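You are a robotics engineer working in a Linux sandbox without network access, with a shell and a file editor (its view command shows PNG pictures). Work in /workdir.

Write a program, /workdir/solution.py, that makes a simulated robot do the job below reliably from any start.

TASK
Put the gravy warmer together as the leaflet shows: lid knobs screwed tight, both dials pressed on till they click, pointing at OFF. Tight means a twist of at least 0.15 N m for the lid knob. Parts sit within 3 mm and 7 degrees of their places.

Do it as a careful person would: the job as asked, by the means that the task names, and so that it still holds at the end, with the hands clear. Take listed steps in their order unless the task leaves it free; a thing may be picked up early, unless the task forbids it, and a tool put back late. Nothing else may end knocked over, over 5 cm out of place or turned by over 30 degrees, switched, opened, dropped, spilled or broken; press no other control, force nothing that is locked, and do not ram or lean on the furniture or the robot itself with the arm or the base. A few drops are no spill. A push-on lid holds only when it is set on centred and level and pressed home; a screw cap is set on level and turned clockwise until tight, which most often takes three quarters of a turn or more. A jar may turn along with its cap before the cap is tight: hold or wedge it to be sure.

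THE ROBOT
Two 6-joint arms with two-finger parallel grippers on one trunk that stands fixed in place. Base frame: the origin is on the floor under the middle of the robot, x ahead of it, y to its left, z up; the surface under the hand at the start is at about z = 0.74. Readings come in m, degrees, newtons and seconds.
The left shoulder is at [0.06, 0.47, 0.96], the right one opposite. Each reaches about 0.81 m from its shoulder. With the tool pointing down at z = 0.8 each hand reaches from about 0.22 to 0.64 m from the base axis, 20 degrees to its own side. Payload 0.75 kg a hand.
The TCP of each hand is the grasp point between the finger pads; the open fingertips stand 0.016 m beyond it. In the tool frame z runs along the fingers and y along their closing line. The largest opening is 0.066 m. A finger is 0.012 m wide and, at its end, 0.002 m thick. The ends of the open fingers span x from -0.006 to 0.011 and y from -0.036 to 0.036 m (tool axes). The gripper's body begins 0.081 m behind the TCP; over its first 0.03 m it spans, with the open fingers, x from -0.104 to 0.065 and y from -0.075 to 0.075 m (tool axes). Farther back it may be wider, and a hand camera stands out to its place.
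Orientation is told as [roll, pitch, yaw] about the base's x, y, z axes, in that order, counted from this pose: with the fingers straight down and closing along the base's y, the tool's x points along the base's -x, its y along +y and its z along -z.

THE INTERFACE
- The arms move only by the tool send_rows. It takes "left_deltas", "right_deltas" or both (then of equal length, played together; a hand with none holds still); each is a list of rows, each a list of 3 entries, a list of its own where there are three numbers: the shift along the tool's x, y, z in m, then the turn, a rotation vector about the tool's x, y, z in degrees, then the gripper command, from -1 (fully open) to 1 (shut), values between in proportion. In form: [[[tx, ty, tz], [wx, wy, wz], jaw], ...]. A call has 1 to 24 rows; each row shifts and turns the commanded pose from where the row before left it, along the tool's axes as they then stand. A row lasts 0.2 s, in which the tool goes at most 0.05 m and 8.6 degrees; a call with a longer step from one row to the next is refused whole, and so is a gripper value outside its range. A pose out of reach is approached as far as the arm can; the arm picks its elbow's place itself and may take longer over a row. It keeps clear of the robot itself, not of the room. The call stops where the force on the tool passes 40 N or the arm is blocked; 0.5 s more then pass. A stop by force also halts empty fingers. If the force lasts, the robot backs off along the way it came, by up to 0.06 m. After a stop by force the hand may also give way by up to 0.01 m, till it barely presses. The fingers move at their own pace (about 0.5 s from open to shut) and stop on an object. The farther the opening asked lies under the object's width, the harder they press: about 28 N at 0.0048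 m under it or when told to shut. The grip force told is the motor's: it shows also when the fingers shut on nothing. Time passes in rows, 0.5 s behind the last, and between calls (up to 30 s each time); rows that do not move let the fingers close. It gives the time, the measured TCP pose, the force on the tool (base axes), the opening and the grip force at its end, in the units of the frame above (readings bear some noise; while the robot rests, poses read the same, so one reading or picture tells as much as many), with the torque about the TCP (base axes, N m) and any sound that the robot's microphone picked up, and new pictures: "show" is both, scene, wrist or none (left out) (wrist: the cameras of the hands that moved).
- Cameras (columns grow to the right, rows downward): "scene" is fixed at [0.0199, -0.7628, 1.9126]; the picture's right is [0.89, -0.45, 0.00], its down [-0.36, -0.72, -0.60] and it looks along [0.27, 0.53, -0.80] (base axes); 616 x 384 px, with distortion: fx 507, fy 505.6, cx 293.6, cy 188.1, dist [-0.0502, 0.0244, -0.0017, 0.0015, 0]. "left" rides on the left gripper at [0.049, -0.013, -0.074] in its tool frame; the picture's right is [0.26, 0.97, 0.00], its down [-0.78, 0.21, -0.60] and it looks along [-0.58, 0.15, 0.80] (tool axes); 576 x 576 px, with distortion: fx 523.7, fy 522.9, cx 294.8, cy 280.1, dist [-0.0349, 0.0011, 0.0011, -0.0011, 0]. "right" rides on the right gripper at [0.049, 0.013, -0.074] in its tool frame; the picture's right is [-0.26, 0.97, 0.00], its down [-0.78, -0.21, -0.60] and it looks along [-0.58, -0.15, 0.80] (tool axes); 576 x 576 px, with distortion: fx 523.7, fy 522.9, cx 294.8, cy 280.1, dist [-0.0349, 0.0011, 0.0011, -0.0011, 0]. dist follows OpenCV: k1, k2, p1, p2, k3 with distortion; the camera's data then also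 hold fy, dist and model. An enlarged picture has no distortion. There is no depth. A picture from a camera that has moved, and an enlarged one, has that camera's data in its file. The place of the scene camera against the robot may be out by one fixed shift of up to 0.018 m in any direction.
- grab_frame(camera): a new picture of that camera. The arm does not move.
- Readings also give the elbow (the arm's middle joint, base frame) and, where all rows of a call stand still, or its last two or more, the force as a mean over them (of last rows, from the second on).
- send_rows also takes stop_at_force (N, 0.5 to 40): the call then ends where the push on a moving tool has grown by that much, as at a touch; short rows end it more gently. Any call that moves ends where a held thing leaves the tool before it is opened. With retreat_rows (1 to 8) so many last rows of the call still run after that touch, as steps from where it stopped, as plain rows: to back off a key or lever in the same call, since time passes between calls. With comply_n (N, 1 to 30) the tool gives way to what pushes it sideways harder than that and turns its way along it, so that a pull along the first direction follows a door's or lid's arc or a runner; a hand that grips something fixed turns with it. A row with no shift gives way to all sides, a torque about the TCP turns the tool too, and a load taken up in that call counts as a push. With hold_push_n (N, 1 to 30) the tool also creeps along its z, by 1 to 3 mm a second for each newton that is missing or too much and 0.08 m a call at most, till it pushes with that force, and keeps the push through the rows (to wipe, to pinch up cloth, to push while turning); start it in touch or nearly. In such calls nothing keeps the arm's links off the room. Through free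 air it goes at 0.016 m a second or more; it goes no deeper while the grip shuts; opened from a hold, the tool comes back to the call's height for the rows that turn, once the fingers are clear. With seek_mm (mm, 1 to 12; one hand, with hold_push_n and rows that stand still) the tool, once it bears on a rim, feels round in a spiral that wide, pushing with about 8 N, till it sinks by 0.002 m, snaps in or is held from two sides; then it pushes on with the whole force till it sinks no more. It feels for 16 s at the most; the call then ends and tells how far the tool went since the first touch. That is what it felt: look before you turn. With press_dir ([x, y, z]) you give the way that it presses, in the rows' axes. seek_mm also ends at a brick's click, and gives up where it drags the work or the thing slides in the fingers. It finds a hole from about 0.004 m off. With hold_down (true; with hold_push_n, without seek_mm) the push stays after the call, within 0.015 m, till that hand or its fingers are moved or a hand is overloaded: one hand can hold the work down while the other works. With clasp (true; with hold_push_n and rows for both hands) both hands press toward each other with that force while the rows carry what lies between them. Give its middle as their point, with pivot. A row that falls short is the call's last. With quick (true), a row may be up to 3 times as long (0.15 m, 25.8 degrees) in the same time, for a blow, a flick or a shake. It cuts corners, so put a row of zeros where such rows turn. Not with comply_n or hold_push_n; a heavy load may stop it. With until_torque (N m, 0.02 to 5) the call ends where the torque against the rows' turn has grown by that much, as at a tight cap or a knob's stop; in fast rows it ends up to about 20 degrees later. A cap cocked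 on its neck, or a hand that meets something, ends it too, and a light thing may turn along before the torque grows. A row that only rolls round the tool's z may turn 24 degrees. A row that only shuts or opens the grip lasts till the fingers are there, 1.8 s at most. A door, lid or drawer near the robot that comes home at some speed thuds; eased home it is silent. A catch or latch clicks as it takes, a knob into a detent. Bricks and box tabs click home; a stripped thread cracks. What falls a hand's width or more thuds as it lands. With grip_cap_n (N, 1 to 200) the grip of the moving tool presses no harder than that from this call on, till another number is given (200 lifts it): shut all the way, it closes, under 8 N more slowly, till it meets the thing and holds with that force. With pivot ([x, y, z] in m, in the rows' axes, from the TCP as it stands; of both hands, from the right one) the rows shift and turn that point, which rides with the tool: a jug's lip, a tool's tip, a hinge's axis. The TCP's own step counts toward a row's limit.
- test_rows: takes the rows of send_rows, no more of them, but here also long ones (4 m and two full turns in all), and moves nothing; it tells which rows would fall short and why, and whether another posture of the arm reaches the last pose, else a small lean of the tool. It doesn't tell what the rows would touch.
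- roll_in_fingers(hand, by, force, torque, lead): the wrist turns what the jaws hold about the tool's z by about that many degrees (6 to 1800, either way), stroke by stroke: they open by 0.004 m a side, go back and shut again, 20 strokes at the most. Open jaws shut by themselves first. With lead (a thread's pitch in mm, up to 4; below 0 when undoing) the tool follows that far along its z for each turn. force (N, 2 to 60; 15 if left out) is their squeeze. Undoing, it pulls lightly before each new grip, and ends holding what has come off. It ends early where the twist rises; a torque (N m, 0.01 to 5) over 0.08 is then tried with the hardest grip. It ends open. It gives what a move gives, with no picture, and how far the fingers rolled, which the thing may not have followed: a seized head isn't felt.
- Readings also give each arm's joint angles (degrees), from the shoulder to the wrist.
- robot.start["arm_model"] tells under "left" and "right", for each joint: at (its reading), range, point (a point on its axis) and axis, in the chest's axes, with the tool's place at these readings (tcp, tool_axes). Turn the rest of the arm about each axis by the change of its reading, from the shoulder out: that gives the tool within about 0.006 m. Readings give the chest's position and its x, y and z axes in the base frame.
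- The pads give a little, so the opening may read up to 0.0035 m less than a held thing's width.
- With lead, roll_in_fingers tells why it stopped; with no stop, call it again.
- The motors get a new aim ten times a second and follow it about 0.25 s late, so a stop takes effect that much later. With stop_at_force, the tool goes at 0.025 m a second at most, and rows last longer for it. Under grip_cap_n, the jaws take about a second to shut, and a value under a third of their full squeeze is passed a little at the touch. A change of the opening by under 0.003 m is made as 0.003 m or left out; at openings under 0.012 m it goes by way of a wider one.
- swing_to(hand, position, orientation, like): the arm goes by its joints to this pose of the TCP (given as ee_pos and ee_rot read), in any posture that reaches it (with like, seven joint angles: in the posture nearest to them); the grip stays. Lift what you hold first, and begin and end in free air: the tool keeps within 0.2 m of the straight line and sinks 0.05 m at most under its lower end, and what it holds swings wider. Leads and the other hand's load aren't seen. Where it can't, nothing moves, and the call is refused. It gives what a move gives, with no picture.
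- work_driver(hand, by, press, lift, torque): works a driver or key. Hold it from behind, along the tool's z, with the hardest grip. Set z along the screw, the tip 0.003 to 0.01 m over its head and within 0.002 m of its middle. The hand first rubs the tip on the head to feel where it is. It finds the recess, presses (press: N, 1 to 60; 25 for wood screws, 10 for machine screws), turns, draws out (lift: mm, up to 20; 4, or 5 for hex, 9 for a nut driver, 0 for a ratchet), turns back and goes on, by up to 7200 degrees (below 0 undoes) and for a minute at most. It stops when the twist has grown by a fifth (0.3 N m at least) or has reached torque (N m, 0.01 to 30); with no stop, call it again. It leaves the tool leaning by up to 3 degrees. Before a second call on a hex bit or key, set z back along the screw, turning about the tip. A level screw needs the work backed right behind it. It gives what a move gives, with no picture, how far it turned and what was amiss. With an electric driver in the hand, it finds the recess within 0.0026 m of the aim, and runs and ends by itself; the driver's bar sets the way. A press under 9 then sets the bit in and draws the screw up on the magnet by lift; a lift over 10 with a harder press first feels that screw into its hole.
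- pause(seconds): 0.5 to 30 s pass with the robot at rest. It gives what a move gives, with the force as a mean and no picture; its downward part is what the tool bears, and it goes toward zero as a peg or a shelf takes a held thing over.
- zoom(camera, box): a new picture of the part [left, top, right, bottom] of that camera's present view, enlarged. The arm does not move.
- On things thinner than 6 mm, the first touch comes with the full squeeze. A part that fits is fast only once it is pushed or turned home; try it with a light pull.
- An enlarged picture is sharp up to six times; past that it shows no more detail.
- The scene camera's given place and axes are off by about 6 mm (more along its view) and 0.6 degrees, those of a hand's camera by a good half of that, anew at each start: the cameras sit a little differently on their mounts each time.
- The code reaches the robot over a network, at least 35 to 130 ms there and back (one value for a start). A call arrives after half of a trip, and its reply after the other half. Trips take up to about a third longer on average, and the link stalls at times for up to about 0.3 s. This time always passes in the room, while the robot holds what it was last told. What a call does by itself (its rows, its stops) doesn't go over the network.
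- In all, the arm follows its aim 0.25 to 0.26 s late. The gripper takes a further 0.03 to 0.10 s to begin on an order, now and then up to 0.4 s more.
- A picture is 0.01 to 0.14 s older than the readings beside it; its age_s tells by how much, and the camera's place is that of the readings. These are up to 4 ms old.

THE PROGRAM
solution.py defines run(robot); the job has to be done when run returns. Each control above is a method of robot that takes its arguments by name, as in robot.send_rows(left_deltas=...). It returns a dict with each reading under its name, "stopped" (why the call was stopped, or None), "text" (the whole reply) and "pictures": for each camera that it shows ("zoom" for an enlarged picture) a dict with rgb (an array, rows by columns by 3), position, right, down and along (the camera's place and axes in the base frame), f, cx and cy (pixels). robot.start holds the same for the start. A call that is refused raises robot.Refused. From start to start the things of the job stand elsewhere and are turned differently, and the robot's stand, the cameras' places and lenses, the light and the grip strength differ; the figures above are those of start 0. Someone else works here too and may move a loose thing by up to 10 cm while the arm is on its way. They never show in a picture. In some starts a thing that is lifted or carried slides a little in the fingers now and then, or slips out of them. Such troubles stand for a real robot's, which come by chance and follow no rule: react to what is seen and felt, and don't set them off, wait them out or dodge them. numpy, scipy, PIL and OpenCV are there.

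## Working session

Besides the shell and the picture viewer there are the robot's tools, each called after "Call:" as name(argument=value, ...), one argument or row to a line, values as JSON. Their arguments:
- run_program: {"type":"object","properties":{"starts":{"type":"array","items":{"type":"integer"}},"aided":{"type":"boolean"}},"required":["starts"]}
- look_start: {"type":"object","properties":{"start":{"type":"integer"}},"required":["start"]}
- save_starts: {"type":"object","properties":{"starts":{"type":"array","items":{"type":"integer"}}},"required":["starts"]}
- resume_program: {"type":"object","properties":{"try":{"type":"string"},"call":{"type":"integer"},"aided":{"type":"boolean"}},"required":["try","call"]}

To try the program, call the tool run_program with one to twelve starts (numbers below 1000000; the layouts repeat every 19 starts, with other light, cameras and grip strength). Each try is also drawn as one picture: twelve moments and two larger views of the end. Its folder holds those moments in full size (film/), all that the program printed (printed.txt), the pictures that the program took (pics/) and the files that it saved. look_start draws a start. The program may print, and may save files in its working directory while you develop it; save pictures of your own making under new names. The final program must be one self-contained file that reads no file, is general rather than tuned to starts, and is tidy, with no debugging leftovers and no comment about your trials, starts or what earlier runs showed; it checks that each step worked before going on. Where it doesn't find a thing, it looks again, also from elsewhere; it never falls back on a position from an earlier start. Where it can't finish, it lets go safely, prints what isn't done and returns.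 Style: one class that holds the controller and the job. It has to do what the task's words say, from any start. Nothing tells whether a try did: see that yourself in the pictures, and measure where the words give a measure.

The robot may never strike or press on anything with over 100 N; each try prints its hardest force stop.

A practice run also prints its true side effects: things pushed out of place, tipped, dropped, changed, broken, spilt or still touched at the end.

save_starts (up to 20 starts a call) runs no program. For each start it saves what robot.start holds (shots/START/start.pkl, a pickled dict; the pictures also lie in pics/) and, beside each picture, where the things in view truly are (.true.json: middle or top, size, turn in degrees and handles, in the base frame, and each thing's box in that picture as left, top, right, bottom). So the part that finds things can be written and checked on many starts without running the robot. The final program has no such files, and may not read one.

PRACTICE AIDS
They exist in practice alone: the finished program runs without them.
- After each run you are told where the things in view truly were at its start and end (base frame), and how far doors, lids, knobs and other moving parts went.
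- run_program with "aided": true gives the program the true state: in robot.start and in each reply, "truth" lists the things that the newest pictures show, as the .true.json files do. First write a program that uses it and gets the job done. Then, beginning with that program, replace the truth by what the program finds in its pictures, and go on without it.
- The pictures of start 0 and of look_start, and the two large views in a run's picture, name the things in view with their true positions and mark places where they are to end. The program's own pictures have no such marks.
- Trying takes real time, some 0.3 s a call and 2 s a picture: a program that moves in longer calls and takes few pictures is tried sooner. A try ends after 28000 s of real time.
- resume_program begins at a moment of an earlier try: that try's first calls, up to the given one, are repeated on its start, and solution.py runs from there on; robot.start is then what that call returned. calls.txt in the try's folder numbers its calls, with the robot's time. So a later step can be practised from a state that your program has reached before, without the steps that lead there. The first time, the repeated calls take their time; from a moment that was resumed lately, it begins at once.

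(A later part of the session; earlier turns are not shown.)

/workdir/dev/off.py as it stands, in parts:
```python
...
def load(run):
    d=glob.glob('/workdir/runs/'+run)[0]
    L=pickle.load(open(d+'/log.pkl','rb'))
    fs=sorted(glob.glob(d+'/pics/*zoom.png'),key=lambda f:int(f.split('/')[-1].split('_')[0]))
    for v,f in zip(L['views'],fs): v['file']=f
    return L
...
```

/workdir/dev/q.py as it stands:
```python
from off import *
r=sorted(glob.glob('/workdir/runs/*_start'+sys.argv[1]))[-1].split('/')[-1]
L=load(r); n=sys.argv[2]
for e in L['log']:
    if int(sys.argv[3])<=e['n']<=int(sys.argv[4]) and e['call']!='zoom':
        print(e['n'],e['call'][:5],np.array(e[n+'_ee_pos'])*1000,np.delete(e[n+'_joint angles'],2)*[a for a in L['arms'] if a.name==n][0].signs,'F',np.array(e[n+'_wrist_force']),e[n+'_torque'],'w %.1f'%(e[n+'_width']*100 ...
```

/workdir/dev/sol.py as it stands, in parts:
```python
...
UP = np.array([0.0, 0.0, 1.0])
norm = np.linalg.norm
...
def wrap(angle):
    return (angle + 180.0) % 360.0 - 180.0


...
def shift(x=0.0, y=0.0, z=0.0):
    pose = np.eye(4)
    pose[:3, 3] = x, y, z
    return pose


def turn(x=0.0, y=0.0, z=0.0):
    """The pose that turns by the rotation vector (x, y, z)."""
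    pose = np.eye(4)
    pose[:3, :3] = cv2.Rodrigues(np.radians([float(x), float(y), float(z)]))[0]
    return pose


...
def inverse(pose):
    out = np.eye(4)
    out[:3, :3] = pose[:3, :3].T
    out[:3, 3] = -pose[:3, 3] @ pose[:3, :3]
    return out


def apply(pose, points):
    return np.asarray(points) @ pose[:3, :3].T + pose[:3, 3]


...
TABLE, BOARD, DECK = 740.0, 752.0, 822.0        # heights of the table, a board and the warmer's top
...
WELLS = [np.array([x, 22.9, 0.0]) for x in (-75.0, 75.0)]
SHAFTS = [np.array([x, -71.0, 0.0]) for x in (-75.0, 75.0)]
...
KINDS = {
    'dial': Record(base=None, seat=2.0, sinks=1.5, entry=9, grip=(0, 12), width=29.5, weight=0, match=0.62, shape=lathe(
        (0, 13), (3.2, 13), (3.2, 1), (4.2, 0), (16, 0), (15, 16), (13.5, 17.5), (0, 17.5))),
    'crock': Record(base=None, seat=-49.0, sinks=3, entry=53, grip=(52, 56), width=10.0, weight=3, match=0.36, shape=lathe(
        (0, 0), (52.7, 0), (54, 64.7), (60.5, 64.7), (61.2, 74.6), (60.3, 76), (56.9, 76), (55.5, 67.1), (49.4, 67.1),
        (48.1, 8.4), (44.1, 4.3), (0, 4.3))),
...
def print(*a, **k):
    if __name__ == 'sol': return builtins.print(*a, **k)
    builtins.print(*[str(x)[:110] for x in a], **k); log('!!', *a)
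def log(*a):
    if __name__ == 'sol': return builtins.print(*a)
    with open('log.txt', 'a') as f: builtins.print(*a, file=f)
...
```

View /workdir/v/a.png

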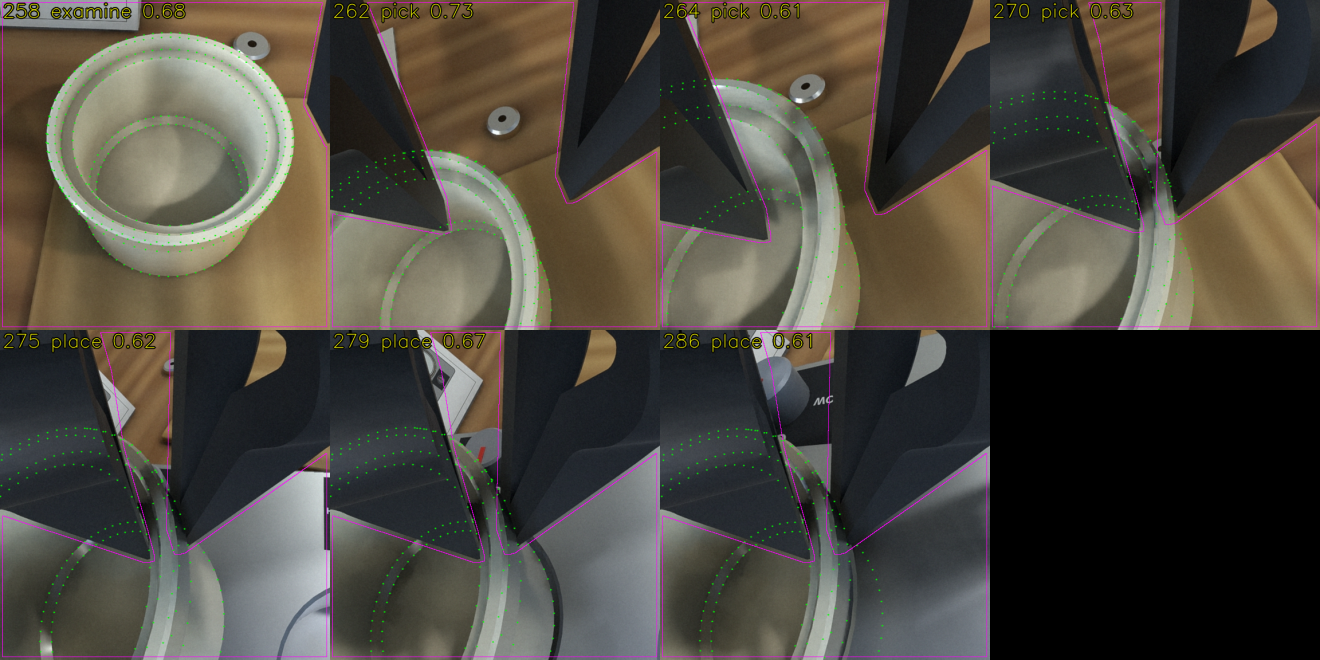

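```bash
cd /workdir/dev && cat > w3.py <<'E'
from off import *
for s in (97,99,100,101,102,104):
    L=pickle.load(open('/workdir/runs/016_start%d/log.pkl'%s,'rb'))
    for n in ('left','right'):
        d=np.array([[e[n+'_joint angles'][3],norm(e[n+'_wrist_force'][:2])] for e in L['log'] if e['call']=='send_rows'])
        print(s,n[0],' '.join('%d:%s'%(a,'%2d'%d[(d[:,0]>=a)&(d[:,0]<b),1].max() if ((d[:,0]>=a)&(d[:,0]<b)).any() else ' -') for a,b in zip((15,22,26,30,34,38,44,52,62,80),(22,26,30,34,38,44,52,62,80,180))),[ (e['n'],e[n+'_joint angles'][3]) for e in L['log'] if e.get('stopped') and n in e['stopped']][:7])
E
python3 w3.py; python3 q.py 97 left 292 304
```

```text
97 l 15:14 22:26 26:30 30: - 34: - 38:24 44:27 52:22 62:19 80:14 [(302, 26.4), (304, 22.5), (306, 23.9), (308, 23.5), (310, 21.9)]
97 r 15:15 22:11 26: - 30: - 34:30 38:21 44:24 52:19 62:15 80:12 [(401, 20.6), (403, 24.8), (405, 22.3), (407, 24.1)]
99 l 15: - 22: - 26: - 30: - 34: - 38:16 44:20 52:19 62:14 80:15 []
99 r 15: - 22: - 26: - 30: - 34: - 38:16 44:21 52:23 62:20 80:15 []
100 l 15: - 22: - 26: - 30: - 34: - 38:22 44:25 52:22 62:16 80:13 []
100 r 15:20 22:26 26:25 30:30 34:30 38:26 44:28 52:23 62:18 80:18 [(1157, 78.8)]
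101 l 15: - 22:26 26:29 30:13 34:31 38:29 44:26 52:23 62:19 80:16 []
101 r 15:20 22:23 26:24 30:26 34:26 38:27 44:27 52:21 62:20 80:14 []
102 l 15: - 22: - 26: - 30: - 34: - 38: - 44:22 52:20 62:16 80:13 []
102 r 15:18 22:19 26:22 30: - 34: - 38:21 44:21 52:23 62:16 80:16 [(208, 38.6), (210, 27.0), (254, 25.4), (256, 22.9), (258, 22.9), (260, 22.7), (262, 23.5)]
104 l 15:16 22:21 26:26 30:25 34:30 38:28 44:25 52:25 62:20 80:24 []
104 r 15: - 22: - 26:19 30: - 34:30 38:25 44:28 52:22 62:20 80:15 []
292 send_ [553.1  22.  905.5] [-40.5  61.2  21.7  -5.9  74.4  59.6] F [-8.3  5.8 -1.3] [0.3, 0.44, 0.01] w 8.6  
294 send_ [552.5  23.2 885.6] [-40.5  60.2  27.4  -6.1  70.2  60. ] F [ 23.3 -20.1  -5.6] [0.31, 0.44, -0.02] w 8.6  
296 send_ [554.   20.4 896.8] [-40.6  60.4  25.1  -6.1  71.4  59.7] F [-3.5  2.7 -9.1] [-0.22, 0.02, -0.03] w 8.6  
297 send_ [554.   20.3 899.4] [-40.6  60.4  24.7  -6.1  71.7  59.7] F [ 15.5 -14.1  -4.2] [0.1, 0.27, 0.0] w 8.6  
298 send_ [555.5  21.2 899.5] [-40.4  61.4  22.7  -6.   72.9  59.7] F [ 2.5 -2.9  1.2] [0.21, 0.47, -0.03] w 8.6  
299 send_ [552.3  20.2 880.8] [-40.7  64.1  20.3  -6.   74.5  59.7] F [ 10.7 -10.4  -3.9] [0.2, 0.36, -0.06] w 8.6  
300 send_ [558.3  21.5 915.2] [-40.3  64.4  13.9  -5.9  78.   59.7] F [ 2.1 -3.2 -3.4] [0.23, 0.37, -0.01] w 8.4  
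301 send_ [556.3  22.3 896. ] [-40.3  65.6  14.6  -5.8  77.8  59.7] F [-1.3  1.1 -0.7] [0.03, 0.34, 0.01] w 8.4  
302 send_ [550.6  23.5 854. ] [-40.7  63.5  26.4  -5.7  70.2  60.3] F [-12.5  11.4  -6.6] [-0.22, -0.13, -0.02] w 8.4 stopped in row 6 (le 
303 swing [551.3  23.6 851.8] [-40.6  63.4  27.1  -5.6  69.5  60.4] F [ 14.9 -12.1  -1.6] [0.11, 0.21, -0.11] w 8.4  
304 send_ [546.3  36.7 868.4] [-40.3  63.7  22.5  -4.6  77.4  59.6] F [ 6.7 -4.4  0.5] [0.17, 0.34, 0.04] w 8.4 stopped in row 8 (le 
```

```bash
cd /workdir/runs && ls 016_start101 017_start100; ls 016_start101/film | head -30; cat 016_start101/printed.txt | tail -30 | cut -c1-400; ls | head -8
```

```text
016_start101:
calls.txt
film
film.png
log.pkl
log.txt
pics
printed.txt
solution.py

017_start100:
calls.txt
film
film.png
pics
printed.txt
solution.py
z.pkl
00_0s.png
01_54s.png
02_96s.png
03_220s.png
04_345s.png
05_479s.png
06_731s.png
07_950s.png
08_1171s.png
09_1449s.png
10_1697s.png
11_2047s.png
knob on the cream side: the fingers missed the knob
knob on the cream side: the fingers missed the knob
knob on the cream side: the fingers missed the knob
The gravy warmer is put together.
002_start4
003_start4
004_start4
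005_start12
005_start4
005_start9
006_start11
007_start1
```

```bash
cd /workdir/dev && cat > chk.py <<'E'
from off import *
def check(r):
    L=pickle.load(open(r+'/log.pkl','rb')); last={}; W=None
    for e in L['log']:
        T=e.get('truth') or []
        for t in T:
            if t['name']=='gravy warmer': W=shift(t['centre'][0]*1000,t['centre'][1]*1000,DECK)@turn(z=t['yaw']); wy=t['yaw']; last.setdefault('w0',W)
        if W is None: continue
        for t in T:
            k=t['name'].split()[-1]
            if k in KINDS and 'centre' in t:
                p=apply(inverse(W),np.array(t['centre'])*1000); s=int(p[0]>0); d=p-(SHAFTS if k=='dial' else WELLS)[s]-UP*(KINDS[k].seat-KINDS[k].sinks+KINDS[k].shape.height/2)
                if norm(d)<30: last[k,s]=(d,t['tilt'],wrap(t['yaw']-wy))
    print(r.split('/')[-1],'warmer moved %.1f'%norm((W-last['w0'])[:3,3]))
    for s in (0,1): print('  ',' '.join('%s %s%s%s'%(k[:2],last[k,s][0],' t%d'%last[k,s][1] if last[k,s][1] else '',' off %d'%last[k,s][2] if k=='dial' else '') if (k,s) in last else k+'?' for k in KINDS))
if __name__=='__main__':
    for a in sys.argv[1:]:
        for r in sorted(glob.glob('/workdir/runs/'+a)): check(r)
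E
python3 chk.py '016_start10[14]'; python3 - <<'E'
import pickle,sys
sys.path.insert(0,'/workdir/dev')
L=pickle.load(open('/workdir/runs/016_start101/log.pkl','rb'))
e=[e for e in L['log'] if e.get('truth')][-1]
for t in e['truth']: print({k:v for k,v in t.items() if k not in('box',)})
E
```

```text
016_start101 warmer moved 0.0
   di [-0.6  1.2 -0.2] off 0 cr [-0.4  1.7  0. ] li [ 2.5  1.  -0.7] co [ 2.7  2.  -0.5] kn [ 2.5  1.  -0.5]
   di [-1.   0.5 -0.2] off -1 cr [0.7 2.7 0. ] li [ 1.9  3.5 -0.7] co [ 0.9  3.7 -0.5] kn [ 1.9  3.5 -0.5]
016_start104 warmer moved 1.0
   di [-0.1  1.4 -0.2] off -1 cr [1.2 0.4 0. ] li [ 0.2  0.3 -0.7] co [-0.8  0.1 -0.5] kn [ 0.2  0.3 -0.5]
   di [-0.3  1.  -0.2] off 0 cr [-1.1  0.6  0. ] li [-0.8 -1.3 -0.7] co [-1.7 -1.5 -0.5] kn [-0.8 -1.3 -0.5]
{'name': 'gravy warmer', 'centre': [0.523, -0.066, 0.786], 'size': [0.3, 0.196, 0.093], 'yaw': 13.0, 'tilt': 0, 'foot_top_z': [0.74, 0.833]}
{'name': 'red crock', 'centre': [0.444, -0.059, 0.808], 'size': [0.12, 0.12, 0.077], 'yaw': -174.0, 'tilt': 0, 'foot_top_z': [0.77, 0.847]}
{'name': 'crock lid', 'centre': [0.447, -0.059, 0.858], 'size': [0.108, 0.108, 0.041], 'yaw': -49.0, 'tilt': 0, 'foot_top_z': [0.838, 0.879]}
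{'name': 'knob collar', 'centre': [0.447, -0.058, 0.865], 'size': [0.027, 0.028, 0.01], 'yaw': -100.0, 'tilt': 0, 'foot_top_z': [0.86, 0.87]}
{'name': 'cream crock', 'centre': [0.591, -0.024, 0.808], 'size': [0.12, 0.12, 0.077], 'yaw': -145.0, 'tilt': 0, 'foot_top_z': [0.77, 0.847]}
{'name': 'crock lid', 'centre': [0.592, -0.023, 0.858], 'size': [0.108, 0.108, 0.041], 'yaw': 61.0, 'tilt': 0, 'foot_top_z': [0.838, 0.879]}
{'name': 'knob collar', 'centre': [0.591, -0.023, 0.865], 'size': [0.027, 0.028, 0.01], 'yaw': 52.0, 'tilt': 0, 'foot_top_z': [0.86, 0.87]}
{'name': 'lid knob', 'centre': [0.447, -0.059, 0.883], 'size': [0.034, 0.033, 0.026], 'yaw': 68.0, 'tilt': 0, 'foot_top_z': [0.87, 0.895]}
{'name': 'heat dial', 'centre': [0.465, -0.151, 0.831], 'size': [0.03, 0.029, 0.018], 'yaw': 13.0, 'tilt': 0, 'foot_top_z': [0.823, 0.84]}
{'name': 'lid knob', 'centre': [0.592, -0.023, 0.883], 'size': [0.034, 0.033, 0.026], 'yaw': 108.0, 'tilt': 0, 'foot_top_z': [0.87, 0.895]}
{'name': 'heat dial', 'centre': [0.611, -0.118, 0.831], 'size': [0.03, 0.029, 0.018], 'yaw': 12.0, 'tilt': 0, 'foot_top_z': [0.823, 0.84]}
{'name': 'right crock board', 'centre': [0.53, -0.335, 0.746], 'size': [0.22, 0.3, 0.012], 'yaw': -90.0, 'tilt': 0, 'foot_top_z': [0.74, 0.752]}
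{'name': 'left crock board', 'centre': [0.526, 0.286, 0.746], 'size': [0.22, 0.3, 0.012], 'yaw': -94.0, 'tilt': 0, 'foot_top_z': [0.74, 0.752]}
```

```bash
cd /workdir/dev && cat > w4.py <<'E'
from off import *
np.set_printoptions(precision=2)
for r in sum([sorted(glob.glob('/workdir/runs/'+a)) for a in sys.argv[1:]],[]):
    L=pickle.load(open(r+'/log.pkl','rb')); TR={e['n']:e.get('truth') for e in L['log']}; out={}
    for d in L['views']:
        if not d['tag'].endswith('inspect') or not d['fits']: continue
        k,pose,m,h,_=d['fits'][0]; T=TR[d['n']]; x,y,z,yaw=d['state'][24:]; Wm=shift(x,y,z)@turn(z=yaw)
        w=[t for t in T if t['name']=='gravy warmer']
        if not w or m<KINDS[k].match: continue
        W=shift(w[0]['centre'][0]*1000,w[0]['centre'][1]*1000,DECK)@turn(z=yaw)
        ref=apply(pose,UP*dict(crock=72,lid=6,dial=12,collar=7,knob=18)[k]); eye=d['pose'][:3,3]
        t=min((t for t in T if t['name'].endswith(k)),key=lambda t:norm(np.array(t['centre'])*1000-ref)); tp=apply(inverse(W),np.array(t['centre'])*1000)
        dz=pose[2,3]-z-(t['foot_top_z'][0]*1000-DECK); sl=ref-(eye-ref)/(eye-ref)[2]*dz
        out.setdefault((k,int(tp[0]>0)),[]).append(np.r_[(apply(inverse(Wm),ref)-tp)[:2],dz,(apply(inverse(Wm),sl)-tp)[:2]])
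    print(r[-8:])
    for k in sorted(out):
        if k[0] in('crock','lid','dial'): a=np.array(out[k]); print(' ',k,len(a),a.mean(0),a.std(0))
E
python3 w4.py '016_start10[014]'
```

```text
start100
  ('crock', 0) 5 [ 0.55  0.48 -0.1   0.54  0.42] [0.22 0.33 0.24 0.25 0.45]
  ('crock', 1) 11 [-0.82 -0.17  0.21 -0.91 -0.01] [0.39 0.28 0.26 0.39 0.38]
  ('dial', 0) 2 [-0.21 -0.8  -1.57 -0.37 -1.33] [0.02 0.54 0.69 0.04 0.77]
  ('dial', 1) 2 [-0.53 -1.21 -1.47 -0.02 -1.88] [0.19 0.11 0.15 0.14 0.04]
  ('lid', 0) 3 [-0.44 -0.63  0.15 -0.41 -0.54] [0.22 0.42 0.32 0.25 0.57]
  ('lid', 1) 7 [-0.15 -1.3  -0.23 -0.05 -1.47] [0.19 0.29 0.26 0.26 0.37]
start101
  ('crock', 0) 8 [ 0.28 -2.02  0.01  0.38 -2.07] [0.38 0.63 0.37 0.38 0.57]
  ('crock', 1) 11 [0.03 0.38 0.65 0.69 0.67] [0.41 0.32 0.49 0.69 0.47]
  ('dial', 0) 3 [ 1.54 -1.82 -1.08  1.01 -1.33] [0.17 0.24 0.11 0.07 0.52]
  ('dial', 1) 3 [ 1.12 -0.01 -0.49  0.9  -0.11] [0.02 0.17 1.09 0.99 0.09]
  ('lid', 0) 6 [-1.01 -1.47 -0.47 -1.34 -1.39] [0.18 0.37 0.33 0.29 0.33]
  ('lid', 1) 9 [-0.8   0.28 -0.09 -0.9   0.23] [0.32 0.26 0.52 0.64 0.47]
start104
  ('crock', 0) 9 [-0.95 -0.85 -0.27 -0.81 -0.9 ] [0.38 0.15 0.46 0.5  0.19]
  ('crock', 1) 8 [-0.41 -0.97  0.62 -0.88 -1.33] [0.24 0.59 0.67 0.64 0.85]
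  ('dial', 0) 2 [ 0.39 -1.06  0.24  0.25 -1.04] [0.4  0.36 0.13 0.47 0.37]
  ('dial', 1) 3 [ 0.04 -1.12 -0.54  0.2  -1.25] [0.37 0.12 0.6  0.51 0.21]
  ('lid', 0) 7 [ 0.17 -1.03  0.13  0.11 -0.99] [0.31 0.45 0.26 0.38 0.38]
  ('lid', 1) 6 [ 0.39 -0.18 -0.13  0.46 -0.17] [0.86 0.29 0.71 1.11 0.5 ]
```

```bash
cd /workdir && for s in 100 101 104; do echo == $s; awk '/> screw_down/{f=1} f&&/stance/{printf "\n%s %s %s %s-%s: ", $3,$4,$5,$6,$7} f&&/orbit/{split($3,a,"[.][.]"); printf "%s/%s:%s ", a[2],$5,$7} /> centre|> recover/{f=0}' runs/016_start$s/log.txt; echo; done
```

```text
== 100

right lean 40 350.0-460.0: 350/0:0.23 405/6:0.01 350/6:0.31 405/6:0.03 350/6:0.30 405/6:-0.02 350/6:0.32 405/6:0.05 350/6:0.31 405/6:0.04 350/6:0.27 405/6:0.01 350/6:0.28 405/6:0.02 350/6:0.28 405/10:0.07 350/10:0.21 405/10:0.05 350/10:0.26 405/10:0.06 350/10:0.25 405/10:0.06 350/10:0.25 405/10:0.02 350/10:0.25 405/10:0.02 350/11:0.60 405/14:0.28 350/13:0.74 405/16:0.22 350/16:0.68 405/18:0.26 350/16:0.60 405/18:0.30 350/16:0.62 405/18:0.21 350/16:0.65 405/18:0.27 350/16:0.65 405/18:0.25 350/16:0.64 405/18:0.21 350/16:0.53 405/18:0.30 350/16:0.59 405/18:0.24 350/16:0.59 405/18:0.21 350/16:0.55 405/18:0.18 350/16:0.66 405/18:0.33 350/16:0.66 405/18:0.24 350/16:0.66 405/18:0.29 350/16:0.64 405/18:0.27 350/16:0.45 
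== 101

right lean 50 0.0-80.0: 0/0:0.36 0/6:0.39 0/6:0.37 0/6:0.31 0/6:0.40 0/6:0.32 
right lean 50 0.0-80.0: 0/0:0.35 
right lean 50 0.0-80.0: 0/0:0.37 0/6:0.39 0/6:0.24 0/6:0.37 0/6:0.32 0/6:0.39 0/6:0.34 
right lean 50 0.0-80.0: 0/0:0.39 0/6:0.33 0/6:0.35 0/6:0.39 0/10:0.29 0/10:0.33 0/10:0.33 0/10:0.71 0/12:0.69 0/14:0.74 
right lean 0 270.0-550.0: 270/0:0.07 480/6:0.03 410/6:0.08 340/6:0.07 270/6:0.03 480/6:0.03 410/6:0.08 340/6:0.05 270/6:0.07 480/10:0.06 410/10:0.02 340/10:0.06 270/10:0.08 480/10:-0.00 410/10:0.04 340/10:0.04 270/10:0.06 480/11:0.03 410/12:0.05 340/13:-0.01 270/15:0.05 480/16:0.54 410/18:0.52 340/20:0.13 270/16:0.14 480/16:0.58 410/18:0.63 340/20:0.31 
== 104

left lean -20 170.0-450.0: 170/0:0.07 380/6:0.18 310/6:0.09 240/6:0.28 170/8:0.22 380/6:0.17 310/6:0.06 240/6:0.28 170/8:0.18 380/10:0.29 310/12:0.09 240/10:0.28 170/12:0.19 380/10:0.27 310/12:0.11 240/10:0.28 170/12:0.19 380/11:0.26 310/14:0.10 240/13:0.34 170/17:0.20 380/16:0.47 310/18:0.45 240/20:0.74 
left lean 35 250.0-390.0: 250/0:0.36 320/6:0.03 250/6:0.31 320/6:0.05 250/6:0.21 320/6:-0.01 250/6:0.19 320/6:0.05 250/6:0.22 320/6:0.02 250/6:0.26 320/6:0.09 250/6:0.19 320/10:0.04 250/10:0.24 320/10:0.04 250/10:0.24 320/10:0.06 250/10:0.21 320/10:0.01 250/10:0.37 320/11:0.17 250/12:0.59 
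left lean 35 250.0-390.0: 250/0:0.27 320/10:0.23 250/10:0.54 320/12:0.37 250/10:0.53 320/12:0.26 250/10:0.47 320/12:0.34 250/10:0.49 320/13:0.44 250/12:0.56 320/15:0.38 250/15:0.56 320/18:0.51 250/20:0.75 
```

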